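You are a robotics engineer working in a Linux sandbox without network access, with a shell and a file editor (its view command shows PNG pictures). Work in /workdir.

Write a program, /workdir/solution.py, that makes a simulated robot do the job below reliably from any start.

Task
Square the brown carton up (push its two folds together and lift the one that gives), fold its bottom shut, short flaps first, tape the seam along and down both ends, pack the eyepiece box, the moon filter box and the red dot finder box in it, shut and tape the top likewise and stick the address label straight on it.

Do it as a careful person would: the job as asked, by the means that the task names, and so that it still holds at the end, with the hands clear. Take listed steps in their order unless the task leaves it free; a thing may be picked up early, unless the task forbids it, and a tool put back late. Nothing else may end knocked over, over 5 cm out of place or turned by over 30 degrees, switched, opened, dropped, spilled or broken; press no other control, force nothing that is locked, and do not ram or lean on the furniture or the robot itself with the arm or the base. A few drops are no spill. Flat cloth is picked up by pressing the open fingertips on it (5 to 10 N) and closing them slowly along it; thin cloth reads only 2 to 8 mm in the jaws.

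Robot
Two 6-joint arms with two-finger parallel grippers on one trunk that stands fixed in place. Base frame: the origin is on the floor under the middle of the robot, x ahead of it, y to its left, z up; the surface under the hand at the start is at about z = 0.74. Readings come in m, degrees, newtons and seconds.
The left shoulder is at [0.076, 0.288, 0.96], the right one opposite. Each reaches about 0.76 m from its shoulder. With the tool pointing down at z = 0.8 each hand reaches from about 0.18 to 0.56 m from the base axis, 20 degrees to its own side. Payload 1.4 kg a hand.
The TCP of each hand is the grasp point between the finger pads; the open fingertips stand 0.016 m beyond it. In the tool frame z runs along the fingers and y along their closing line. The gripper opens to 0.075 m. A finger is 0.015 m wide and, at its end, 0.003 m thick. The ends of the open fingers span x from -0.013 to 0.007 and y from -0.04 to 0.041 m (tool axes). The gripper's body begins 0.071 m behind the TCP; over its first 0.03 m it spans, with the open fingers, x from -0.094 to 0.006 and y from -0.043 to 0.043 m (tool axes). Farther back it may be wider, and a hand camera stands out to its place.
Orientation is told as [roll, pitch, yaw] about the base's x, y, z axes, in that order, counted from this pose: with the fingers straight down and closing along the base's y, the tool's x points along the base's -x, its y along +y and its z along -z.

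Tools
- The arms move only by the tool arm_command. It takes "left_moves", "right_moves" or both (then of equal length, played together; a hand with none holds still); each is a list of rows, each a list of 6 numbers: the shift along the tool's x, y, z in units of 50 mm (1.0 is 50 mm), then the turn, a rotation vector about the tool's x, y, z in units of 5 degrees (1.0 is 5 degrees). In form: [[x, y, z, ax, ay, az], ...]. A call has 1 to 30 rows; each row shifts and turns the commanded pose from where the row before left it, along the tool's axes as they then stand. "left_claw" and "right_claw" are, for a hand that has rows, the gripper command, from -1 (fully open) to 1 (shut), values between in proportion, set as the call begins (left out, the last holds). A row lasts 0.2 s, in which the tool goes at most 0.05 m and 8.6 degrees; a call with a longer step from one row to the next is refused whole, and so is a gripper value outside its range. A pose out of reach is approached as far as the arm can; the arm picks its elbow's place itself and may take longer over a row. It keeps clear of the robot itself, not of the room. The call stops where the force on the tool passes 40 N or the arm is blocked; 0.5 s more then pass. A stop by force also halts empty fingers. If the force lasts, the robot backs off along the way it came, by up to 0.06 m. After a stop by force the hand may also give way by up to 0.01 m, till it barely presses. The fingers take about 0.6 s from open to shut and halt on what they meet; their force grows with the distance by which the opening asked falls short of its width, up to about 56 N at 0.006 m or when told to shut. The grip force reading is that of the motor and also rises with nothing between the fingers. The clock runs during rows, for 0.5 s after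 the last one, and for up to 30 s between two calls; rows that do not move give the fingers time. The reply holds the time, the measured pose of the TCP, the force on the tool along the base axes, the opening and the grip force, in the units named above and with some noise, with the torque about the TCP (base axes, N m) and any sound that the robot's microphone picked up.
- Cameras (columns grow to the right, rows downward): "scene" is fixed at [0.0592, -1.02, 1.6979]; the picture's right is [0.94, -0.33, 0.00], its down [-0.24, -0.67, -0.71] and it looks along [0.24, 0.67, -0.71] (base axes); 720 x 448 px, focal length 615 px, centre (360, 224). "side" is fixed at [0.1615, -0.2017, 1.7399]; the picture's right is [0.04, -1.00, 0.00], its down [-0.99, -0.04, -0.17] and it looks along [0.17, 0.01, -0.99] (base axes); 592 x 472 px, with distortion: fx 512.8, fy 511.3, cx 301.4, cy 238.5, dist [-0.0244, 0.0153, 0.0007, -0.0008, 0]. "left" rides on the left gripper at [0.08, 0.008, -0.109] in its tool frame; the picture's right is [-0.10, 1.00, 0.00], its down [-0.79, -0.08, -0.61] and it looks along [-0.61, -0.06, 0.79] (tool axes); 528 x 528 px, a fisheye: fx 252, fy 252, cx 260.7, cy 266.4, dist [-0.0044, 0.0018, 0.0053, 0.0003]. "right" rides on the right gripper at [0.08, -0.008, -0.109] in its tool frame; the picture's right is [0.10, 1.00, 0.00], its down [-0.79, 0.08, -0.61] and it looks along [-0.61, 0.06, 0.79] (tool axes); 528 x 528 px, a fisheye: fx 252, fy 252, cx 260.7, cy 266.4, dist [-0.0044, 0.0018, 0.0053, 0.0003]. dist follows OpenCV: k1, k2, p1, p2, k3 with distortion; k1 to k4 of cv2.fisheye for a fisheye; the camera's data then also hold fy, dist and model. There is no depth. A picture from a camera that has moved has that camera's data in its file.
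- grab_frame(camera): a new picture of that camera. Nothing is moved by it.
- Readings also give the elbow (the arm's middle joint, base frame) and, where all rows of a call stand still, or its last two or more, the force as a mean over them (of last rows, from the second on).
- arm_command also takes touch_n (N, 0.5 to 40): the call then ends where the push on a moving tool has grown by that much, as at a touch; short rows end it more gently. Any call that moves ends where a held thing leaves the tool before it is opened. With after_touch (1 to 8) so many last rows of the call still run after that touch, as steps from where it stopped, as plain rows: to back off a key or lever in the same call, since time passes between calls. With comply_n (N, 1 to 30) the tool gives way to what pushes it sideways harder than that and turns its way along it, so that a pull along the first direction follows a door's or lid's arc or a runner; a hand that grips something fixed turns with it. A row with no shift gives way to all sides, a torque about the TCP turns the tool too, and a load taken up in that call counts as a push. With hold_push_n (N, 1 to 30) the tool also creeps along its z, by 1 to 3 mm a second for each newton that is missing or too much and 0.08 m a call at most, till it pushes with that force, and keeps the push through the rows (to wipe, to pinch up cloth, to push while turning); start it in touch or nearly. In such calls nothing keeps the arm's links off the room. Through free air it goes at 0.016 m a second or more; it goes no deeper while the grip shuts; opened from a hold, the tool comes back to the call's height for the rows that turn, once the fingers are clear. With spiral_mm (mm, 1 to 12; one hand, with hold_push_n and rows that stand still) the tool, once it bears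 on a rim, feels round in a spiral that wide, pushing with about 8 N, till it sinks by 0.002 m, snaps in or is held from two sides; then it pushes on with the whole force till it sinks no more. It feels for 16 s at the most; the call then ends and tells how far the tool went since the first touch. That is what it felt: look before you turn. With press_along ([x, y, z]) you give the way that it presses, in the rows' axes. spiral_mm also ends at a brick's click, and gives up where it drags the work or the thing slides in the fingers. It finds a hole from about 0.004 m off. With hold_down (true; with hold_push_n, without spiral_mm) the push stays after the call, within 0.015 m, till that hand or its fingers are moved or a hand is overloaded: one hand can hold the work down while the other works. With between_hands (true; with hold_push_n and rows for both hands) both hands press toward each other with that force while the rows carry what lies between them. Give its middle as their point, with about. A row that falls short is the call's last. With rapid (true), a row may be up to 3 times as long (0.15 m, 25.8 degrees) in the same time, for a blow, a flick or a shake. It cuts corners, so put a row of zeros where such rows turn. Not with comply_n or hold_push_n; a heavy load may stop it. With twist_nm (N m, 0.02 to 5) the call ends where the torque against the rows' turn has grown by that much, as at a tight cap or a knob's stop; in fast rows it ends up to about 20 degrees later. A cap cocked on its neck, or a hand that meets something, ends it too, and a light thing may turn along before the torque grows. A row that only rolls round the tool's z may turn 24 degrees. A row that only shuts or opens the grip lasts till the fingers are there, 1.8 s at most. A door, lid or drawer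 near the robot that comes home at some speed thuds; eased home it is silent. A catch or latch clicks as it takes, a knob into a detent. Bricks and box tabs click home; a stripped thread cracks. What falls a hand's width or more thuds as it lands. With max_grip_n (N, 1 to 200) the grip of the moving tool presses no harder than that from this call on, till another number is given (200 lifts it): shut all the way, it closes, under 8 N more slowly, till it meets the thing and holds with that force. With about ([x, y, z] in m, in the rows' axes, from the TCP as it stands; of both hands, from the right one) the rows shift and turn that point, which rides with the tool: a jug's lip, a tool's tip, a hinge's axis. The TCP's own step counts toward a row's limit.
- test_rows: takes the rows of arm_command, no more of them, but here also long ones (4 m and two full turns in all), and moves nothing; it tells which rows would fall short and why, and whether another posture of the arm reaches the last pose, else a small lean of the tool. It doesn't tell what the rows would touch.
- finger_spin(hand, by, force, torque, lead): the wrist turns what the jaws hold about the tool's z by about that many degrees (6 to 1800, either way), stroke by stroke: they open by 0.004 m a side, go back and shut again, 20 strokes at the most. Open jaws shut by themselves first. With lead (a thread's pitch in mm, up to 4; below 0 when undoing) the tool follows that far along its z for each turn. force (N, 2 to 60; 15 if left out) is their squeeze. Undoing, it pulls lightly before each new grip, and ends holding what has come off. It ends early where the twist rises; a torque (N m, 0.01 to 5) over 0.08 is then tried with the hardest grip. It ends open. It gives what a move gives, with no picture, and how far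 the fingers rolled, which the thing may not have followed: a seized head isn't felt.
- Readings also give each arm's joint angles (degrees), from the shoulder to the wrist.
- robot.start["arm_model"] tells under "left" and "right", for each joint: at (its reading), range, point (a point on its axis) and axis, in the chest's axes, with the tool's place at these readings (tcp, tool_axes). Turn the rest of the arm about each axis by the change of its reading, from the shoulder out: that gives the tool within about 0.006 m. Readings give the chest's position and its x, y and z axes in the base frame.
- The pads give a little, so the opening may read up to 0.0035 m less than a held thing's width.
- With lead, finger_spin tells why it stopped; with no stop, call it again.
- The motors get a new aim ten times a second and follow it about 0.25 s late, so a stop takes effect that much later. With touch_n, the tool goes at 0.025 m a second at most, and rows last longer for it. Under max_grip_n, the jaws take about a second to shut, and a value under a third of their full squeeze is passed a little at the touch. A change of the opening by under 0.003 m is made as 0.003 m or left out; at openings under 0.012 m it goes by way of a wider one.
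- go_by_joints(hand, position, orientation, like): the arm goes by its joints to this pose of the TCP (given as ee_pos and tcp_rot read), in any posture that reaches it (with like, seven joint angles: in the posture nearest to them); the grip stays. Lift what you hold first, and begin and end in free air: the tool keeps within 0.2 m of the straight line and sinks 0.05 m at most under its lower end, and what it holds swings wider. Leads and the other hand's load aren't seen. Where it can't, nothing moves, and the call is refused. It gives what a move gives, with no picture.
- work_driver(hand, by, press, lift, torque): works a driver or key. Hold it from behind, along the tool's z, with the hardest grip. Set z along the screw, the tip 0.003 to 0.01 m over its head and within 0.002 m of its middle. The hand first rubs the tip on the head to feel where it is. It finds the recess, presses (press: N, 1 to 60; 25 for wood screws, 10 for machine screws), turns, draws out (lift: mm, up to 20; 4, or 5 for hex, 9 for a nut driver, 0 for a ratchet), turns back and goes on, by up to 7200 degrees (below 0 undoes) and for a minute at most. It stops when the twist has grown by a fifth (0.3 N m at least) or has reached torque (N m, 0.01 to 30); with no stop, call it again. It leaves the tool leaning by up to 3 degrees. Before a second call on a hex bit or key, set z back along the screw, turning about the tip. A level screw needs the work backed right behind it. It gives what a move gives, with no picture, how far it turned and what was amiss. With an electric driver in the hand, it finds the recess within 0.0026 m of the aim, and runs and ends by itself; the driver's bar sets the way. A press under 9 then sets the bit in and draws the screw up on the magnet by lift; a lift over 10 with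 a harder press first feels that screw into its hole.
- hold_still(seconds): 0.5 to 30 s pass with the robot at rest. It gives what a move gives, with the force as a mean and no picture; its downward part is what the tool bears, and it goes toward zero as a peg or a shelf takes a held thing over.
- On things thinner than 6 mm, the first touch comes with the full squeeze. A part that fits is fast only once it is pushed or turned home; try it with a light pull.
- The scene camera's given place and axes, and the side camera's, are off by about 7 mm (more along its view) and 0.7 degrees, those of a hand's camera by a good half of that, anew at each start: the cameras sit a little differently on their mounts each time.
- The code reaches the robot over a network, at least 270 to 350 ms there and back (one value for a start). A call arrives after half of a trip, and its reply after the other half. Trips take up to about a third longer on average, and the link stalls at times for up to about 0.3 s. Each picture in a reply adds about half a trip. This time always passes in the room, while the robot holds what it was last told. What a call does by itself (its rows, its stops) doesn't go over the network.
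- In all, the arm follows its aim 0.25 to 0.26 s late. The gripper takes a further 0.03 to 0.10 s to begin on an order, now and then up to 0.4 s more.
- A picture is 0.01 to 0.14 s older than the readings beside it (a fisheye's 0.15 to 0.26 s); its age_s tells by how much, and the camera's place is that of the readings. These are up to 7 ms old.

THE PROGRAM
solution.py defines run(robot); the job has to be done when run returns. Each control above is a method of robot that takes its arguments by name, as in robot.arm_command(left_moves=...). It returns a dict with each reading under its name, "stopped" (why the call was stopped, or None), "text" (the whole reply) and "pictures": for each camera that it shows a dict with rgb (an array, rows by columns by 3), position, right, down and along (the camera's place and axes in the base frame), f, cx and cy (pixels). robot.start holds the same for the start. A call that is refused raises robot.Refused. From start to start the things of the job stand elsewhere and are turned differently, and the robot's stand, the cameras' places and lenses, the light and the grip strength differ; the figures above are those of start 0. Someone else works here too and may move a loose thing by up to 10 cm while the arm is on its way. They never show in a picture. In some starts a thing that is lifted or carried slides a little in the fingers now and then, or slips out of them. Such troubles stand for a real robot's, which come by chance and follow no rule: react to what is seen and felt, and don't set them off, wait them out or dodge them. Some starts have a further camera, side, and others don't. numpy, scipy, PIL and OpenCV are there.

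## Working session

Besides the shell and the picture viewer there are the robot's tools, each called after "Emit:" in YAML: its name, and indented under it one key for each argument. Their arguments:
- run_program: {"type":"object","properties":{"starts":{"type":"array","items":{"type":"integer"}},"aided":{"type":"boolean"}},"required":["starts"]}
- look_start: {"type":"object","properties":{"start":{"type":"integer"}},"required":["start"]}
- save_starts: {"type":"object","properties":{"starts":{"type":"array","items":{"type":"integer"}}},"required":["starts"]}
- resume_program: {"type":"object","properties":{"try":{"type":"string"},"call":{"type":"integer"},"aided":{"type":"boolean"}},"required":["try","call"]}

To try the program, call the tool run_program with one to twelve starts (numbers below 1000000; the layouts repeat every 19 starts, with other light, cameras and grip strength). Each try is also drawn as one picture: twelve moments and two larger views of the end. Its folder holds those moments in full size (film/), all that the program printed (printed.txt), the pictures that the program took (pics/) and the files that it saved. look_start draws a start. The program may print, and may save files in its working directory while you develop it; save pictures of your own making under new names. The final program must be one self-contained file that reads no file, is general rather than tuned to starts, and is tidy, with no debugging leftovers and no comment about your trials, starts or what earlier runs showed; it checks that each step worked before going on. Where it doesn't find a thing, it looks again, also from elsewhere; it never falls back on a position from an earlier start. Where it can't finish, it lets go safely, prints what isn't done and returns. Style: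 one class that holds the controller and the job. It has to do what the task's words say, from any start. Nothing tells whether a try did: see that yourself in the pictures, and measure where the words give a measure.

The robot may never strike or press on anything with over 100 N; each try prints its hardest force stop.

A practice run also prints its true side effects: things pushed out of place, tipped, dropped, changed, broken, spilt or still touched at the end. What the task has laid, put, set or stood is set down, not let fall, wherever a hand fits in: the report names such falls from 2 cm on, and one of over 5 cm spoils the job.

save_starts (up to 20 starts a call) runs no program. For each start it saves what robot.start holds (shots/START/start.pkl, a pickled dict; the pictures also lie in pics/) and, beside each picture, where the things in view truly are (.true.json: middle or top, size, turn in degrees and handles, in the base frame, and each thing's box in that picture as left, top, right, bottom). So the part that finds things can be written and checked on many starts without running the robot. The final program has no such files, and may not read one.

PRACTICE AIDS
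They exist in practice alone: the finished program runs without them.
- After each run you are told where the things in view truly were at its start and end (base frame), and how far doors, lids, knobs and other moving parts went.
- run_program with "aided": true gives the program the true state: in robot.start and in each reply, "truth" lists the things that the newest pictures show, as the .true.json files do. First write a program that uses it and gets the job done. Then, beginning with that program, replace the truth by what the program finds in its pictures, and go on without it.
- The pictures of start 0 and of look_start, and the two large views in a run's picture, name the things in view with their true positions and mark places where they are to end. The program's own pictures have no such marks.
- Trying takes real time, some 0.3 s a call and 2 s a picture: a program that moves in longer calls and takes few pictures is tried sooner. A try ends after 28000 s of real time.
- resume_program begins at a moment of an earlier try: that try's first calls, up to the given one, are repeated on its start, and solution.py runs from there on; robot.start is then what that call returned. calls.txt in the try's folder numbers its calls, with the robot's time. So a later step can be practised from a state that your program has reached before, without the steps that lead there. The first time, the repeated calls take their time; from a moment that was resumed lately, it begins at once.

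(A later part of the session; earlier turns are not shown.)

```bash
cd /workdir && sed -n 272,316p src/g_job.py; cat dev/devjob.py dev/wrapper.py tools/ed.py tools/t.sh tools/s.sh
```

```text
        self.settle({reach: above})
        if not self.stayed(name, hand):
            raise Unfinished(f"the {name} is no longer where it was")
        self.follow({reach: [around._replace(point=around.point + 0.012 * Z)]}, STEADY)
        self.settle({reach: around})
        arm = self.arm(hand)
        if abs(self.grip(reach.hand.set(width, in_tool(self.things[name], arm.tcp, arm.axes), weight), force) - width) > 0.007:
            self.grip(reach.hand)
            self.follow({reach: [above]}, STEADY)
            raise Unfinished(f"the fingers missed the {name}")
        self.load = Load(name, hand, self.things.pop(name), reach.hand.width)
        self.follow({reach: [above]}, 0.06)

    def set_down(self, reach, opening):
        """Lowers the load from the last step of the reach, which is just above its place, and lets go."""
        holding, last = reach.hand, reach.steps[-1]
        self.hands[holding.name] = holding.set(holding.width, holding.held)
        self.follow({reach: [last._replace(point=last.point - HOVER * Z)]})
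        self.grip(holding.set(opening))
        self.things[self.load.name], self.load = holding.held.posed(last.point - HOVER * Z, last.twist).changed([4, 5], 0), None
        self.follow({reach: reach.steps[::-1]}, 0.12)

    def put(self, target):
        reach = placing(self.hands[self.load.hand], [raised(target, 0.06), raised(target, HOVER)])
        self.begin(reach)
        self.settle({reach: reach.steps[0]})
        self.carry_on([reach], 1, speed=STEADY)
        self.set_down(reach, self.load.opening)

    def park(self, *names):
        self.begin(*self.best_way([[waiting(self.hands[name]) for name in names]], (), len(names) == 1))

    # ------------------------------------------------------------ packing

    def stowing_cost(self, name, carton, side, grip):
        box, boxes = Thing(solid, ZERO, shape=GOODS[name][0]), self.boxes(name, "carton") + carton.boxes
        holding = self.hands[LEFT].set(box.state[6] + 0.006, in_tool(box, *box_grip(box, *grip)))
        return self.rated(stowing(holding, carton, side, *STOWAGE[name]), lambda reach: plan([reach], boxes), 8)[0]

    def box_ways(self, boxes, costs):
        """Ways to take a box, given in one or more poses, with each of the grips, whose further costs are given."""
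        for (grip, cost), flip in itertools.product(costs.items(), (0, 180)):
            reach = taking(self.hands[LEFT].set(boxes[0].state[6] + 0.012), [box.changed(3, box.yaw + flip) for box in boxes],
                           box_grip(boxes[0], *grip))
            reach.dislike += cost
"""Development wrapper: logging, saved views, checkpoints."""
import sys, os, pickle, time, json
sys.path.insert(0,'/workdir/dev')
from job import *
np.set_printoptions(precision=3,suppress=True,linewidth=200)
def mm(v,k=1000): return ','.join(f'{x*k:.0f}' for x in np.ravel(v))
class Dev(Job):
    def __init__(s,robot):
        s.fake=type(robot).__name__=='Fake'; s.n=0; s.T={}; s.last={}; s.t0=time.process_time(); s.w0=time.time(); s.stage=None; s.scores=[]
        s.resumed=robot.start.get('time',1)>0.01 and os.path.exists('/workdir/dev/resume.txt')
        if s.resumed:
            tr,n=open('/workdir/dev/resume.txt').read().split(); s.__dict__.update(pickle.load(open(f'/workdir/runs/{tr}/state{n}.pkl','rb'))); s.robot=robot; s.last={}
            s.fake=type(robot).__name__=='Fake'; s.t0=time.process_time(); s.w0=time.time()
            if 'left_ee_pos' in robot.start: s.reading=robot.start
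            s.__dict__.setdefault('load',None)
        else: super().__init__(robot)
        s.absorb(s.reading); s.changes()
    def absorb(s,r):
        s.seen=[]
        for t in r.get('truth') or []: k=t['name'].replace('brown carton ',''); s.T[k]=t; s.seen.append(k)
    def call(s,control,**k):
        r=super().call(control,**k); s.n+=1; s.absorb(r)
        if not s.fake:
            with open('log.pkl','ab') as f: pickle.dump((s.n,control,dict(s.aim),{k:v for k,v in r.items() if k!='pictures'}),f)
            if control=='arm_command':
                s.note(s.state(),False)
                for l in r['text'].split('\n'):
                    if not l.startswith(('time','left_','right_','chest','left joints allow','right joints allow','stops so far')): s.note('     > '+l[:200],'rip' not in l)
        return r
    def note(s,txt,show=True):
        if show and (s.fake or txt.startswith(('UNFIN','CRASH','  label'))): print(txt)
        if not s.fake:
            with open('trace.txt','a') as f: f.write(txt+'\n')
    def caller(s):
        f=sys._getframe(1); o=[]
        while f: o.append(f.f_code.co_name); f=f.f_back
        return [n for n in o if n not in('caller','state','call','move','follow','carry_on','<genexpr>','withdraw','begin','<dictcomp>')][0][:6]
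    def state(s):
        o=f'[{s.n}] {s.reading["time"]:.0f} {s.caller()}'
        for h in HANDS:
            a=s.arm(h); e=forward(h,s.read_joints(h)).tcp-forward(h,s.aim[h]).tcp
            o+=f' |{h[0]} {mm(a.tcp)} e{mm(e)} F{mm(s.reading[h+"_force"],1)} w{s.reading[h+"_grip_width"]*1000:.0f}'
        for h in HANDS:
            H=s.hands[h].held; nm=H and (H.parts is gun_parts and 'red tape gun' or H.colour is None and 'address label' or [k for k,v in GOODS.items() if v[1]==H.colour][:1] and [k for k,v in GOODS.items() if v[1]==H.colour][0])
            if nm and nm in s.seen:
                a=s.arm(h); t=s.T[nm]; o+=' held '+mm((vec(*t['centre'])-a.tcp)@a.axes-H.centre)
                if 'handles' in t: o+=' hd '+mm((vec(*t['handles'][0])-a.tcp)@a.axes-H.centre-H.axes@vec(-.093,-.018,0))
        return o+' '+s.changes()
    def changes(s):
        o=[]
        for k in s.seen:
            t=s.T[k]
            if k in('inside','back wall') or 'centre' not in t: continue
            v=(round(t['now']),) if 'now' in t else (*[round(x*1000) for x in t['centre']],round(t.get('yaw',0)),t.get('tilt',0))
            n='W' if k.endswith('wall') else (k[0]+k.split()[1][0].upper() if 'now' in t else {'brown carton':'C','red tape gun':'G'}.get(k,k[:5]))
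            key=n if n=='W' else k
            if key not in s.last: s.last[key]=v
            if max(abs(a-b) for a,b in zip(v,s.last[key]))>1: o.append(n+'='+','.join(map(str,v))); s.last[key]=v
        return ' '.join(o)
    def view(s,camera):
        v=super().view(camera)
        if not s.fake:
            os.makedirs('my',exist_ok=True); p=dict(s.reading['pictures'][camera]); cv2.imwrite(f'my/{s.n:03d}_{camera}.png',p.pop('rgb')[...,::-1])
            pickle.dump((p,v.joints,v.readings,{k:s.T[k] for k in s.seen},s.things),open(f'my/{s.n:03d}_{camera}.pkl','wb'))
        return v
    def mark(s,stage):
        s.stage=stage; s.note(f'== {s.n} {stage} t={s.reading["time"]:.0f} cpu={time.process_time()-s.t0:.0f} wall={time.time()-s.w0:.0f}')
        s.save()
    def save(s):
        if not s.fake: pickle.dump({k:({a:b for a,b in v.items() if a!='pictures'} if k=='reading' else v) for k,v in s.__dict__.items() if k not in('robot','located')},open(f'state{s.n}.pkl','wb'))
    def truth_carton(s):
        """centre, yaw and angles from the aided truth"""
        T=s.T; g=lambda k:vec(*T[k]['centre']); c=(g('brown carton')+g('back wall'))/2
        return c,T['brown carton']['yaw'],T['left wall']['now']
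    def track(s,*g,**k):
        if s.fake:
            s.carton=g[0]; s.look(g[0].centre+.03*Z,k.get('sides',SIDES),k.get('away',.21)); return
        s.scores=[]
        try: return super().track(*g,**k)
        finally:
            try:
                c,yaw,W=s.truth_carton(); t=s.carton; fl={k[0]+k.split()[1][0].upper():round(v['now']) for k,v in s.T.items() if 'flap' in k and abs(v['now'])>4}
                s.note(f'  track {s.n} sc{mm(s.scores,100)} at {mm(t.centre)} y{t.yaw:.0f} err {mm(t.centre-c)} y{wrapped(t.yaw-yaw,180):.1f} W{t.state[6]:.0f}/{W:.0f} fl {mm(t.state[7:11],1)} {fl} guess {mm(t.centre-g[0].centre)} y{t.yaw-g[0].yaw:.0f}')
            except Exception as e: s.note(f'  track ? {e!r}')
            s.save()
    def find(s,name,hand):
        if s.fake: s.look(s.things[name].centre,{hand:SIDES[hand]},.17); return
        try: super().find(name,hand)
        finally: s.cmp('find',name); s.save()
    def stayed(s,name,hand):
        if s.fake: return True
        r=super().stayed(name,hand); s.cmp(f'stayed {r}',name); return r
    def cmp(s,what,name):
        t=s.things[name]; T=s.T.get({'gun':'red tape gun','feeder':'address label'}.get(name,name))
        s.note(f'  {what} {s.n} {name[:4]} sc{s.located[1]*100:.0f} at {mm(t.centre)} y{t.yaw:.0f}'+(f' err {mm(t.centre-T["centre"])} y{wrapped(t.yaw-T["yaw"],180):.1f}' if T else ''))
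    def grip(s,hand,*a):
        r=super().grip(hand,*a)
        if s.fake and hand.held: s.reading[hand.name+'_grip_width']=r=hand.width
        return r
    def check_hold(s):
        if not s.fake: super().check_hold()
    def find_carton(s,*a):
        r=super().find_carton(*a); s.scores.append(r[1]); return r
    def sight(s,views):
        t=super().sight(views); loc=t.locate
        def locate(*a,**k): r=loc(*a,**k); s.located=r; return r
        t.locate=locate; return t
    def taped(s):
        if s.fake: s.track(s.carton); return True
        red=Sight.redder; L=[]
        def spy(*a): L.append(red(*a)); return 1
        Sight.redder=spy; c=s.carton
        try: super().taped()
        finally: Sight.redder=red
        s.note('  taped '+mm(L,100)); return min(L)>.13
    def shows_label(s,label,sight):
        if s.fake: return False
        r=super().shows_label(label,sight); s.note(f'  shows {r}'); return r
    def check_label(s):
        if s.fake: return
        try: super().check_label()
        finally:
            t=s.T['address label'] if 'address label' in s.T else None; l,sc=s.located
            s.note(f'  label sc{sc:.2f} skew {wrapped(l.yaw-s.carton.yaw-90,180):.1f} at {mm((l.centre-s.carton.centre)@s.carton.axes)}'+(f' true skew {wrapped(t["yaw"]-s.T["brown carton"]["yaw"]-90,180):.1f} z{mm(t["foot_top_z"])}' if t else ''))
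    def survey(s):
        if s.fake: s.things.update(pickle.load(open('/workdir/dev/layouts.pkl','rb'))[s.robot.n%19]); return
        try: super().survey()
        finally:
            o='  survey'
            for k,n in(('eyepiece box',)*2,('gun','red tape gun'),('feeder','address label')):
                if n in s.T and k in s.things: o+=f' {k[:3]} {mm(s.things[k].centre[:2]-s.T[n]["centre"][:2])} y{wrapped(s.things[k].yaw-s.T[n]["yaw"],180):.0f}'
            if 'carton' in s.things: o+=f' car {mm((s.carton.centre-s.truth_carton()[0])[:2])} sign {mm(s.things["sign"].centre[:2])}'
            s.note(o)
    def begin(s,*reaches,rest=0):
        if not rest:
            d=lambda r:'-' if r.axes is None else f'{r.hand.name[0]}{r.cost:.1f}/t{np.degrees(np.arccos(-r.axes[2,2])):.0f}a{np.degrees(np.arctan2(-r.axes[1,2],-r.axes[0,2])):.0f}c{np.degrees(np.arctan2(r.axes[1,0],r.axes[0,0])):.0f}'
            s.note(f'  {s.n} {s.caller()} '+' '.join(map(d,reaches)),99>max(r.cost for r in reaches)>(4 if s.fake else 7))
        super().begin(*reaches,rest=rest)
    def follow(s,steps,*a,**k):
        if s.fake: steps={r:[x._replace(force=ZERO) for x in (p[:1] if s.caller()=='push_f' and len(p)==2 else p)] for r,p in steps.items()}
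        return super().follow(steps,*a,**k)
    def go(s,first=None,last=99):
        """steps by index, from the one after the saved stage"""
        S=s.steps(); first=(s.stage+1 if isinstance(s.stage,int) else 0) if first is None else first
        for i in range(first,min(last+1,len(S))):
            try:
                if not s.do(*S[i]): s.note(f'UNFINISHED {i} {S[i][0]}'); return False
            except Exception as e:
                import traceback; s.note(traceback.format_exc(),False); s.note(f'CRASH {i}: {e!r} at '+' < '.join(f'{f.name}:{f.lineno}' for f in traceback.extract_tb(e.__traceback__)[::-1][:4])); return False
            s.mark(i)
        return True
    def let_go(s):
        e=sys.exc_info()[1]; s.note(f'  let go at {s.n}',False)
        if not s.fake: print('   at',s.n)
        if s.fake: raise KeyError('dry')
        super().let_go()
    def swing(s,cartons,pivot):
        s.note(f'  swing to {mm(cartons[-1].centre)} y{cartons[-1].yaw:.0f}'); super().swing(cartons,pivot)
    def bend(s,ways,seconds):
        ang=Fold.angle
        def spy(f,p):
            a=ang(f,p)
            if not s.fake: s.note(f'[{s.n}]   est {a:.0f} eff {f.effort:.1f} bias {mm(f.bias@f.carton.boxes[f.flap].axes)}',False)
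            return a
        Fold.angle=spy
        try: super().bend(ways,seconds)
        finally: Fold.angle=ang
    def round_edge(s,gun,first,last,way,nudge):
        try: super().round_edge(gun,first,last,way,nudge)
        finally: s.note(f'  edge {s.n} miss {mm((s.where(gun,gun.steps[last])-gun.steps[last].point)@s.carton.axes)} bias {mm(gun.bias@s.carton.axes)}',False)
    def fix(s,i,v): s.carton=s.carton.changed(i,v)
import sys; sys.path.insert(0,'/workdir/dev')
from devjob import *
def run(robot):
    j=Dev(robot); j.go(); print('stage',j.stage,'calls',j.n,'cpu',round(time.process_time()-j.t0),'wall',round(time.time()-j.w0))
"""helpers for editing src: swap(file, 'def name', new_text) replaces one def/class block"""
import re
def swap(f,head,new):
    p=path(f); L=open(p).read().split('\n')
    idx=[i for i,l in enumerate(L) if l.strip().startswith(head+'(') or l.strip().startswith(head+':')]; assert len(idx)==1,(head,idx)
    i=idx[0]; ind=len(L[i])-len(L[i].lstrip()); j=i+1
    while j<len(L) and (not L[j].strip() or len(L[j])-len(L[j].lstrip())>ind): j+=1
    while not L[j-1].strip(): j-=1
    while L[i-1].strip().startswith('@'): i-=1
    if not new.strip():
        while j<len(L) and not L[j].strip(): j+=1
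    L[i:j]=new.strip('\n').split('\n') if new.strip() else []
    open(p,'w').write('\n'.join(L))
def sub(f,a,b,n=1):
    p=path(f); s=open(p).read(); assert s.count(a)>=1 and (n!=1 or s.count(a)==1),(a,s.count(a)); open(p,'w').write(s.replace(a,b))
def add(f,new): open(path(f),'a').write(new)
def path(f):
    import glob
    return '/workdir/'+f if '/' in f else glob.glob('/workdir/src/'+f+'*')[0]
#!/bin/sh
# t.sh RUN_start FROM TO : trace lines between two call numbers
awk -v a=$2 -v b=$3 '{ if (match($0,/^\[[0-9]+\]/)) n=substr($0,2,RLENGTH-2)+0; if (n>=a && n<=b) print }' /workdir/runs/$1/trace.txt | sed 's/ w0//g; s/-0\b/0/g' | cut -c1-${4:-190}
#!/bin/sh
# s.sh RUN_start [FROM TO] : only the summary lines of a trace
awk -v a=${2:-0} -v b=${3:-9999} '{ if (match($0,/^\[[0-9]+\]/)) n=substr($0,2,RLENGTH-2)+0; else if (n>=a && n<=b) print }' /workdir/runs/$1/trace.txt | grep -v "heard: rip" | sed -E "s/'//g; s/: /:/g; s/ guess.*//; s/\{.*(lB|fB|bB|rB|lT|fT|bT|rT).*\}/&/; s/cpu.*//; s/  +/ /g" | cut -c1-${4:-130}
```

```bash
cd /workdir && cat src/c_vision.py; cat dev/replay.py dev/roller.py dev/faces.py
```

```text
# ---------------------------------------------------------------- pictures

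COLOURS = {"blue": (200, 245, 0.35), "green": (100, 170, 0.3), "orange": (16, 29, 0.7), "red": (-15, 14, 0.5)}
FAINT_EDGE = 0.025
ON_TABLE = vec(0.01, 0.01, 0, 5)


def sample(image, pixels):
    flat = np.float32(pixels).reshape(-1, 2)
    grid = np.vstack([flat, np.zeros((-len(flat) % 512 + 512, 2), np.float32)]).reshape(-1, 512, 2)
    values = cv2.remap(image, grid, None, cv2.INTER_LINEAR).reshape(-1, *image.shape[2:])
    return values[:len(flat)].reshape(pixels.shape[:-1] + image.shape[2:])


def blur(image, sigma):
    return cv2.GaussianBlur(image, (0, 0), sigma)


def gradients(image):
    return [cv2.Sobel(image, -1, dx, 1 - dx, ksize=3, scale=1 / 8).reshape(*image.shape[:2], -1) for dx in (1, 0)]


class View:
    """A picture and its camera, whose true pose differs from the given one by a shift and a rotation vector."""

    def __init__(self, name, picture, joints):
        self.name, self.rgb, self.joints = name, picture["rgb"], joints
        self.fisheye = picture.get("model") == "fisheye"
        self.lens = vec(*picture.get("dist", [0] * 5))
        self.focus = vec(picture["f"], picture.get("fy", picture["f"]))
        self.middle = vec(picture["cx"], picture["cy"])
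        self.given_eye = vec(*picture["position"])
        self.given_axes = Rotation.from_matrix(np.column_stack([picture[k] for k in ("right", "down", "along")]))
        self.error = np.zeros(6)
        self.gradient = gradients(blur(np.log(np.float32(self.rgb) + 15), 0.7))
        self.hsv = cv2.cvtColor(blur(np.float32(self.rgb) / 255, 0.7), cv2.COLOR_RGB2HSV)
        self.free, self.fields = None, {}

    @property
    def eye(self):
        return self.given_eye + self.error[:3]

    @property
    def axes(self):
        return (Rotation.from_rotvec(self.error[3:]) * self.given_axes).as_matrix()

    def nudged(self, step):
        other = copy.copy(self)
        other.error = self.error + step
        return other

    def project(self, points):
        x, y, z = np.moveaxis((points - self.eye.astype(points.dtype)) @ self.axes.astype(points.dtype), -1, 0)
        k = self.lens.astype(points.dtype)
        if self.fisheye:
            radius = np.hypot(x, y) + 1e-9
            angle = np.arctan2(radius, z)
            scale = angle * np.polyval([k[3], k[2], k[1], k[0], 1], angle * angle) / radius
            x, y = x * scale, y * scale
        else:
            x, y = x / np.maximum(z, 0.01), y / np.maximum(z, 0.01)
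            square = np.minimum(x * x + y * y, 2)
            scale = np.polyval([k[4], k[1], k[0], 1], square) + 2 * k[2] * y + 2 * k[3] * x
            x, y = x * scale + k[3] * square, y * scale + k[2] * square
        return np.stack([x, y], -1) * self.focus + self.middle

    def rays(self, pixels):
        """Directions, in the camera's own axes, that fall on the pixels."""
        guess = (pixels - self.middle) / self.focus
        for _ in range(6):
            angle = norm(guess)[:, None] if self.fisheye else np.arctan(norm(guess))[:, None]
            rays = np.hstack([unit(guess) * np.sin(angle), np.cos(angle)])
            guess = guess + (pixels - self.project(self.eye + rays @ self.axes.T)) / self.focus
        return rays

    def mask(self, centres, radii):
        """Marks the pixels that are neither outside the lens's circle nor covered by the spheres."""
        self.free = np.zeros(self.rgb.shape[:2], np.uint8)
        self.free[4:-4, 4:-4] = 1
        if self.fisheye:
            self.free[norm(np.moveaxis(np.indices(self.free.shape)[::-1], 0, -1) - self.middle) > 1.07 * self.focus[0]] = 0
        far = norm(centres - self.eye)
        shown = (far > radii + 0.025) & ((centres - self.eye) @ self.axes[:, 2] > 0.1 * far)
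        for (u, v), size in zip(self.project(centres[shown]), radii[shown] / far[shown] * self.focus[0]):
            cv2.circle(self.free, (int(u), int(v)), int(1.1 * size + 7), 0, -1)

    def sees(self, points, boxes=()):
        seen = sample(self.free, self.project(points)) > 0
        seen[seen] = ~hidden(points[seen], self.eye, boxes)
        return seen

    def sees_edges(self, edges, boxes):
        facing = dot(edges[:, 2:], (self.eye - edges[:, 0])[:, None]).max(1) > 0
        facing[facing] = self.sees(edges[facing, 0], boxes)
        return facing

    def coloured(self, colour):
        hue, saturation, value = np.moveaxis(self.hsv, -1, 0)
        if colour == "white":
            return np.float32((saturation < 0.27) & (value > 0.6 * np.percentile(value, 98)))
        low, high, least = COLOURS[colour]
        return np.float32(((hue - low) % 360 < high - low) & (saturation > least) & (value > 0.08))

    def crossings(self, points, ways):
        """Pixels of edge points and the directions across their edges."""
        pixels = self.project(points)
        return pixels, unit(self.project(points + 0.002 * ways) - pixels)[..., ::-1] * vec(1, -1)

    def edge_fit(self, points, ways, colour, sigma):
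        """How well the picture's edges, smeared by sigma pixels, run through the points along their ways."""
        if (colour, sigma) not in self.fields:
            across, down = gradients(0.3 * blur(self.coloured(colour), 1)) if colour else self.gradient
            weight = self.free / ((across ** 2 + down ** 2).sum(2) + 2 * FAINT_EDGE ** 2)
            field = np.dstack([(across ** 2 - down ** 2).sum(2) * weight, 2 * (across * down).sum(2) * weight])
            self.fields[colour, sigma] = (blur(field, sigma) - blur(field, 3 * sigma)) * sigma
        pixels, normals = self.crossings(points, ways)
        field = sample(self.fields[colour, sigma], pixels)
        nx, ny = normals[..., 0], normals[..., 1]
        return field[..., 0] * (nx * nx - ny * ny) + field[..., 1] * 2 * nx * ny

    def nearest_edges(self, pixels, normals, reach):
        """Offset along each normal to the likeliest edge within reach, and its strength from 0 to 1."""
        offsets = np.arange(-reach - 1, reach + 1.1, 0.5 if reach < 4 else 1.0)
        tangents = normals[:, ::-1] * vec(1, -1)
        spots = (pixels[:, None, None] + offsets[:, None, None] * normals[:, None, None]
                 + vec(-3, 0, 3)[:, None] * tangents[:, None, None])
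        gx, gy = (sample(image, spots) for image in self.gradient)
        nx, ny = np.float32(normals.T)[..., None, None, None]
        steep = np.maximum(norm((gx * nx + gy * ny).mean(2)) - 0.7 * norm(gx * ny - gy * nx).mean(2), 0)
        steep *= sample(self.free, spots[:, :, 1])
        before, here, after = steep[:, :-2], steep[:, 1:-1], steep[:, 2:]
        strength = ((here >= before) & (here > after)) * here ** 2 / (here ** 2 + FAINT_EDGE ** 2)
        strength *= np.exp(-0.5 * (offsets[1:-1] / (0.6 * reach)) ** 2)
        vertex = 0.5 * (before - after) / np.minimum(before - 2 * here + after, -1e-9) * (offsets[1] - offsets[0])
        best = np.arange(len(pixels)), strength.argmax(1)
        return offsets[1:-1][best[1]] + np.clip(vertex[best], -1, 1), strength[best]


class Calibration:
    """For each arm the joints' offsets and the camera's mounting error, then the fixed camera's error."""

    FIRST = {LEFT: 0, RIGHT: 12, "scene": 24}

    def __init__(self):
        arm = np.r_[np.radians([1.5, 3, 3, 3.5, 2, 3]), [0.003, 0.003, 0.004], np.radians([0.35] * 3)]
        self.mean = np.zeros(30)
        self.spread = np.diag(np.r_[arm, arm, [0.007] * 3, np.radians([0.6] * 3)] ** 2)
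        for hand in HANDS:  # Amid the workspace the offsets turn the tool but hardly shift it.
            arm, effect = forward(hand, inverse(hand, vec(0.3, 0.15 * SIDE[hand], 0.93), TOOL_DOWN)), np.zeros((3, 30))
            effect[:, self.FIRST[hand]:][:, :6] = levers(arm, arm.tcp).T
            self.update(effect, np.zeros(3), 0.003 ** 2 * np.eye(3))

    def offsets(self, hand):
        return self.mean[self.FIRST[hand]:][:6]

    def effect(self, view):
        """How the view's error depends on the calibration."""
        rows, first = np.zeros((6, 30)), self.FIRST[view.name]
        if view.name in HANDS:
            arm = forward(view.name, view.joints)
            rows[:, first:first + 6] = np.hstack([levers(arm, view.given_eye), arm.spindles]).T
            rows[:, first + 6:first + 12] = np.kron(np.eye(2), arm.axes)
        else:
            rows[:, first:] = np.eye(6)
        return rows

    def update(self, effect, observed, noise):
        gain = self.spread @ effect.T @ np.linalg.inv(effect @ self.spread @ effect.T + noise)
        self.mean = self.mean + gain @ (observed - effect @ self.mean)
        self.spread = self.spread - gain @ effect @ self.spread

    def learn_mounting(self, views):
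        """Finds the open fingertips, which stay dark in all pictures of one hand's camera."""
        view = views[0].nudged(-views[0].error)
        arm = forward(view.name, view.joints)
        brightest = np.max([each.hsv[..., 2] for each in views], 0)
        mounting = self.effect(view) * (np.arange(30) % 12 >= 6)
        for side in (-1, 1):
            tip = arm.tcp + arm.axes @ vec(0.007, side * (OPEN / 2 + 0.0015), TIP)
            expected = view.project(tip)
            u, v = expected.astype(int) - 18
            patch = cv2.resize(brightest[v:v + 44, u:u + 36], None, fx=4, fy=4, interpolation=cv2.INTER_CUBIC)
            dark = patch < (np.percentile(patch, 10) + np.median(patch[:24])) / 2
            labels = cv2.connectedComponents(np.uint8(dark))[1]
            rows, columns = np.nonzero(labels == np.argmax(np.bincount(labels[-1], dark[-1])))
            found = vec(u + columns[rows < rows.min() + 8].mean() / 4 - 0.4, v + rows.min() / 4 - 1)
            if norm(found - expected) < 17:
                slopes = np.column_stack([view.nudged(step).project(tip) - expected for step in 1e-5 * np.eye(6)]) / 1e-5
                self.update(slopes @ mounting, found - expected, 0.7 ** 2 * np.eye(2))


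class Sight:
    """Pictures of one unchanged scene, and what is known about their cameras' errors."""

    def __init__(self, views, calibration):
        self.views = views
        self.effect = np.vstack([calibration.effect(view) for view in views])
        slack = [np.r_[[0.0015] * 3, [0.005] * 3] * (1 if view.name in HANDS else 0.2) for view in views]
        self.slack = np.diag(np.concatenate(slack) ** 2)
        self.certainty = np.linalg.inv(self.effect @ calibration.spread @ self.effect.T + self.slack)
        self.errors = self.effect @ calibration.mean
        self.views = self.with_errors(self.errors)

    def with_errors(self, errors):
        return [view.nudged(error - view.error) for view, error in zip(self.views, errors.reshape(-1, 6))]

    def teach(self, calibration):
        calibration.update(self.effect, self.errors, self.slack)

    @staticmethod
    def solve(certainty, drift, slopes, misses, weights, scale):
        """One robust Gauss-Newton step; drift is how far the unknowns already are from their prior."""
        step = np.zeros(len(drift))
        for _ in range(4):
            weighted = slopes.T * (weights / (1 + ((misses - slopes @ step) / scale) ** 2) ** 2)
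            total = weighted @ slopes + certainty
            step = np.linalg.solve(total, weighted @ misses - certainty @ drift)
        return step, total

    def tie(self):
        """Turns the views so that the rays to the same features meet."""
        finder, features, pairs = cv2.SIFT_create(900, contrastThreshold=0.015), [], []
        for view in self.views:
            points, looks = finder.detectAndCompute(cv2.cvtColor(view.rgb, cv2.COLOR_RGB2GRAY),
                                                    cv2.erode(view.free, np.ones((7, 7), np.uint8)))
            pixels = vec(*[point.pt for point in points]) - 0.25
            features.append((pixels, view.rays(pixels), np.sqrt(looks / looks.sum(1, keepdims=True))))
        for (i, a), (j, b) in itertools.combinations(enumerate(features), 2):
            unlike = 1 - a[2] @ b[2].T
            match, two = unlike.argmin(1), np.partition(unlike, 1, axis=1)[:, :2]
            good = (two[:, 0] < 0.6 * two[:, 1]) & (unlike.argmin(0)[match] == np.arange(len(match)))
            good &= norm(a[0] - b[0][match]) > 5
            if good.any() and norm(self.views[i].eye - self.views[j].eye) > 0.05:
                pairs.append((i, j, a[1][good], b[1][match[good]]))

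        def skew(first, second, first_rays, second_rays):
            base, a, b = unit(second.eye - first.eye), first_rays @ first.axes.T, second_rays @ second.axes.T
            return 250 * dot(np.cross(base, a), b) / np.sqrt(2 - (a @ base) ** 2 - (b @ base) ** 2)

        errors, steps = self.errors, 1e-6 * np.eye(6)
        for scale in (16, 10, 6, 3, 1.5, 1.5):
            views, slopes, misses, weights = self.with_errors(errors), [], [], []
            for i, j, *rays in pairs:
                miss = skew(views[i], views[j], *rays)
                slope = np.zeros((len(miss), len(views), 6))
                slope[:, i] = np.transpose([skew(views[i].nudged(step), views[j], *rays) - miss for step in steps])
                slope[:, j] = np.transpose([skew(views[i], views[j].nudged(step), *rays) - miss for step in steps])
                slopes.append(slope.reshape(len(miss), -1) / 1e-6)
                misses.append(-miss)
                weights.append(np.full(len(miss), 1 / scale ** 2 / (1 + len(miss) / 20)))
            step, total = self.solve(self.certainty, errors - self.errors, np.vstack(slopes), np.concatenate(misses),
                                     np.concatenate(weights), scale)
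            errors = errors + step
        self.errors, self.certainty, self.views = errors, total, self.with_errors(errors)

    def share(self, points, colour, boxes=()):
        """The share of the sightings of the points in which they have the colour."""
        seen = [sample(view.coloured(colour), view.project(points[view.sees(points, boxes)])) for view in self.views]
        return np.concatenate(seen + [[0]]).mean()

    def redder(self, points, beside, normal):
        """By how much all points of a face are redder than those beside them, in the view that shows that best."""
        contrasts = [0.0]
        for view in self.views:
            if unit(view.eye - points[0]) @ normal > 0.15 and view.sees(np.vstack([points, beside])).all():
                inner, outer = (np.log(sample(view.rgb, view.project(each)) + 10.0) @ vec(1, 0, -1) for each in (points, beside))
                contrasts.append(inner.min() - np.median(outer))
        return max(contrasts)

    def spot(self, colour, radius, low, high):
        """The place within the bounds that has the colour, that far around, in the most views."""
        grid = np.mgrid[tuple(slice(a, b + 1e-6, 0.008) for a, b in zip(low, high))].reshape(3, -1).T
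        votes, voters = 0, 0.5
        for view in self.views:
            pixels = view.project(grid)
            size = radius * view.focus[0] / np.clip(norm((vec(*low) + high) / 2 - view.eye), 0.3, 2)
            free = sample(view.free, pixels)
            votes, voters = votes + free * sample(blur(view.coloured(colour), 0.6 * size), pixels), voters + free
        return grid[np.argmax(votes / voters)]

    def scan(self, thing, index, values, others=()):
        """The thing with that one of the values in its state which fits the edges best."""
        def agreement(guess):
            edges, total = outline.of(guess), 0
            for view in self.views:
                seen = edges[view.sees_edges(edges, guess.boxes + list(others))]
                total += view.edge_fit(seen[:, 0], seen[:, 1], None, 2).sum()
            return total

        outline = Outline(thing, 0.012)
        return max((thing.changed(index, value) for value in values), key=agreement)

    def search(self, thing, spans, others=(), count=3):
        """Likely places of the thing within (x, y, yaw) of where it is, each after its score."""
        size = max(norm(box.centre - thing.centre) + norm(box.half) for box in thing.boxes)
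        edges = Outline(thing, np.clip(size / 8, 0.008, 0.05)).of(thing)
        shifts = [np.linspace(-span, span, 2 * int(span / 0.007) + 1) for span in spans[:2]]
        shifts = np.float32([(x, y, 0) for x, y in itertools.product(*shifts)])
        yaws = np.linspace(-spans[2], spans[2], 2 * int(np.radians(spans[2]) * size / 0.01) + 1)
        scores = np.zeros((len(yaws), len(shifts)))
        nearest = sorted(self.views, key=lambda view: -view.sees(edges[:, 0]).mean() / norm(thing.centre - view.eye))[:5]
        for row, yaw in zip(scores, yaws):
            twist, turned = turn(Z, yaw), thing.changed(3, thing.yaw + yaw)
            moved = edges @ twist.T
            moved[:, 0] += thing.centre - twist @ thing.centre
            for view in nearest:
                seen = np.float32(moved[view.sees_edges(moved, turned.boxes + list(others))])
                sigma = max(1.5, round(0.0045 * view.focus[0] / norm(thing.centre - view.eye)))
                row += view.edge_fit(seen[:, 0] + shifts[:, None], seen[:, 1], thing.colour, sigma).sum(1)
        found = []
        for _ in range(count):
            i, j = np.unravel_index(scores.argmax(), scores.shape)
            found.append((scores[i, j], thing.changed(slice(4), np.r_[thing.centre + shifts[j], thing.yaw + yaws[i]])))
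            scores[np.ix_(np.radians(abs(yaws - yaws[i])) * size < 0.02, norm(shifts - shifts[j]) < 0.015)] = -np.inf
        return found

    def fit(self, things, spreads, others=(), reaches=(6, 4, 3, 2), keep=False):
        """Fits things and cameras to the edges. Returns the things and how much of each one's outline was found."""
        outlines = [Outline(thing, 0.009) for thing in things]
        free = [np.flatnonzero(spread) for spread in spreads]
        firsts = np.cumsum([len(self.errors)] + [len(indices) for indices in free])
        prior = np.concatenate([self.errors] + [thing.state[indices] for thing, indices in zip(things, free)])
        certainty = np.diag(np.concatenate([0 * self.errors] + [vec(*s)[i] ** -2 for s, i in zip(spreads, free)]))
        certainty[:firsts[0], :firsts[0]] = self.certainty
        unknowns = prior
        for reach in reaches:
            views = self.with_errors(unknowns[:firsts[0]])
            boxes = [box for thing in things for box in thing.boxes] + list(others)
            slopes, misses, weights, scores = [], [], [], []
            for thing, outline, indices, first in zip(things, outlines, free, firsts):
                edges, found = outline.of(thing), [[0] * 10]
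                moved = [outline.of(thing.changed(i, thing.state[i] + 1e-5))[:, 0] for i in indices]
                for k, view in enumerate(views):
                    seen = view.sees_edges(edges, boxes)
                    if seen.sum() < 5:
                        continue
                    points = edges[seen, 0]
                    pixels, normals = view.crossings(points, edges[seen, 1])
                    miss, strength = view.nearest_edges(pixels, normals, reach)
                    slope = np.zeros((len(points), len(prior)))
                    for column, step in enumerate(1e-5 * np.eye(6), 6 * k):
                        slope[:, column] = dot(view.nudged(step).project(points) - pixels, normals) / 1e-5
                    for column, places in enumerate(moved, first):
                        slope[:, column] = dot(view.project(places[seen]) - pixels, normals) / 1e-5
                    slopes.append(slope)
                    misses.append(miss)
                    weights.append(strength * 0.3)
                    found.append(strength)
                scores.append(np.concatenate(found).mean())
            if not slopes:
                return things, scores
            step, total = self.solve(certainty, unknowns - prior, np.vstack(slopes), np.concatenate(misses),
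                                     np.concatenate(weights), reach / 2.5)
            unknowns = unknowns + step
            things = [thing.changed(i, unknowns[first:][:len(i)]) for thing, i, first in zip(things, free, firsts)]
        if keep:
            self.errors = unknowns[:firsts[0]]
            self.certainty = np.linalg.inv(np.linalg.inv(total)[:firsts[0], :firsts[0]])
            self.views = self.with_errors(self.errors)
        return things, scores

    def locate(self, guesses, spans, spread=ON_TABLE, others=(), count=3):
        """The best fit of a thing within (x, y, yaw) of one of the guesses, and its score."""
        likely = sorted((pair for guess in guesses for pair in self.search(guess, spans, others, count)), key=lambda pair: -pair[0])
        (best,), (score,) = max((self.fit([thing], [spread], others) for _, thing in likely[:count]), key=lambda fit: fit[1])
        return best, score

"""offline access to the views that a run saved"""
import sys,glob,re; sys.path.insert(0,'/workdir/dev')
from devjob import *
from lab import overlay,grid
def job(run,n=None):
    S=sorted(int(re.findall(r'state(\d+)',f)[0]) for f in glob.glob(f'/workdir/runs/{run}/state*.pkl')); k=max([x for x in S if n is None or x<=n] or S[:1])
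    j=Dev.__new__(Dev); j.__dict__.update(pickle.load(open(f'/workdir/runs/{run}/state{k}.pkl','rb'))); j.fake=True; return j
def load(run,calls):
    vs=[];T={}
    for c in calls:
        for f in glob.glob(f'/workdir/runs/{run}/my/{c:03d}_*.pkl'):
            p,q,rd,t,things=pickle.load(open(f,'rb')); p['rgb']=cv2.imread(f[:-3]+'png')[...,::-1].copy(); v=View(f[:-4].split('_')[-1],p,q); v.readings=rd; vs.append(v); T.update(t)
    return vs,T,things
def looks(run): return [int(os.path.basename(f)[:3]) for f in sorted(glob.glob(f'/workdir/runs/{run}/my/*_scene.pkl'))]
import sys; sys.path.insert(0,'/workdir/dev')
from replay import *
run=sys.argv[1]; a,b=map(int,sys.argv[2:4])
j=job(run,a); L=[]
f=open(f'/workdir/runs/{run}/log.pkl','rb')
while 1:
    try: L.append(pickle.load(f))
    except EOFError: break
T=dict(j.T); held=in_tool(Thing(gun_parts, ZERO), *TAPING_GRIP)
for n,c,aim,r in L:
    for t in r.get('truth') or []: T[t['name'].replace('brown carton ','')]=t
    if not a<=n<=b or c!='arm_command': continue
    j.reading=r; g=lambda k:vec(*T[k]['centre'])
    c=(g('brown carton')+g('back wall'))/2; x=unit((g('left wall')-g('right wall'))*(X+Y)); x*=np.sign(x[1]); A=np.column_stack([x,np.cross(Z,x),Z]); c[2]+=HINGE[0]+PLY
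    arm=j.arm(RIGHT); G=arm.axes@held.axes; gc=g('red tape gun') if any(t['name']=='red tape gun' for t in r['truth']) else arm.tcp+arm.axes@held.centre
    v=A.T@G[:,0]; P=lambda p:mm((gc+G@p-c)@A)
    print(n,'roller',P(ROLLER),'blade',P(vec(.13,-.026,0)),'reel',P(REEL),'butt',P(BUTT),f'tilt {np.degrees(np.arctan2(-v[0],-v[2])):.0f}','F',mm((vec(*r['right_force'])+4.5*Z)@A,1),r.get('heard',''))
"""faces.py RUN:CALL(scene call of a track) ... -> rectified end walls and top of the carton in each view (2 px/mm)"""
import sys; sys.path.insert(0,'/workdir/dev')
from replay import *
rows=[]
for arg in sys.argv[1:]:
    r,n=arg.split(':'); n=int(n); r,_,st=r.partition('_'); run=glob.glob(f'/workdir/runs/{int(r):03d}_start{st or chr(42)}')[0].split('/')[-1]
    j=job(run,n); vs,T,_=load(run,[n-2,n-1,n]); s=j.sight(vs); c=j.carton
    (c,),sc=s.fit([c],[np.r_[ON_TABLE,0,0,3]],j.boxes('carton','table'),keep=True)
    H=HINGE[0]+PLY; E=LENGTH/2+PLY; row=[]
    for v in s.views:
        for name,o,a,b,n_,(la,lb) in (('+x',E*X,Y,-Z,X,(.08,.06)),('-x',-E*X,Y,-Z,-X,(.08,.06)),('top',H*Z,X,Y,Z,(.12,.06))):
            o,a,b,n_=c.centre+c.axes@o,c.axes@a,c.axes@b,c.axes@n_
            if dot(unit(v.eye-o),n_)<.15: continue
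            g=o+np.arange(-la,la,.0005)[None,:,None]*a+np.arange(-lb,lb,.0005)[:,None,None]*b
            im=np.ascontiguousarray(sample(v.rgb,v.project(g))[...,::-1]); im=np.uint8(255*(im/255.)**.7)
            if name!='top':
                for d in range(0,110,10): y=int((lb-H)*2000+d*2); cv2.line(im,(0,y),(14 if d%50 else 40,y),(0,255,255),1)
            cv2.putText(im,f'{arg} {v.name[0]} {name}',(50,14),0,.45,(0,255,255),1); row.append(im)
    rows.append(np.hstack(row))
W=max(r.shape[1] for r in rows); cv2.imwrite('/workdir/v/m.png',np.vstack([np.pad(r,((0,0),(0,W-r.shape[1]),(0,0))) for r in rows]))
```

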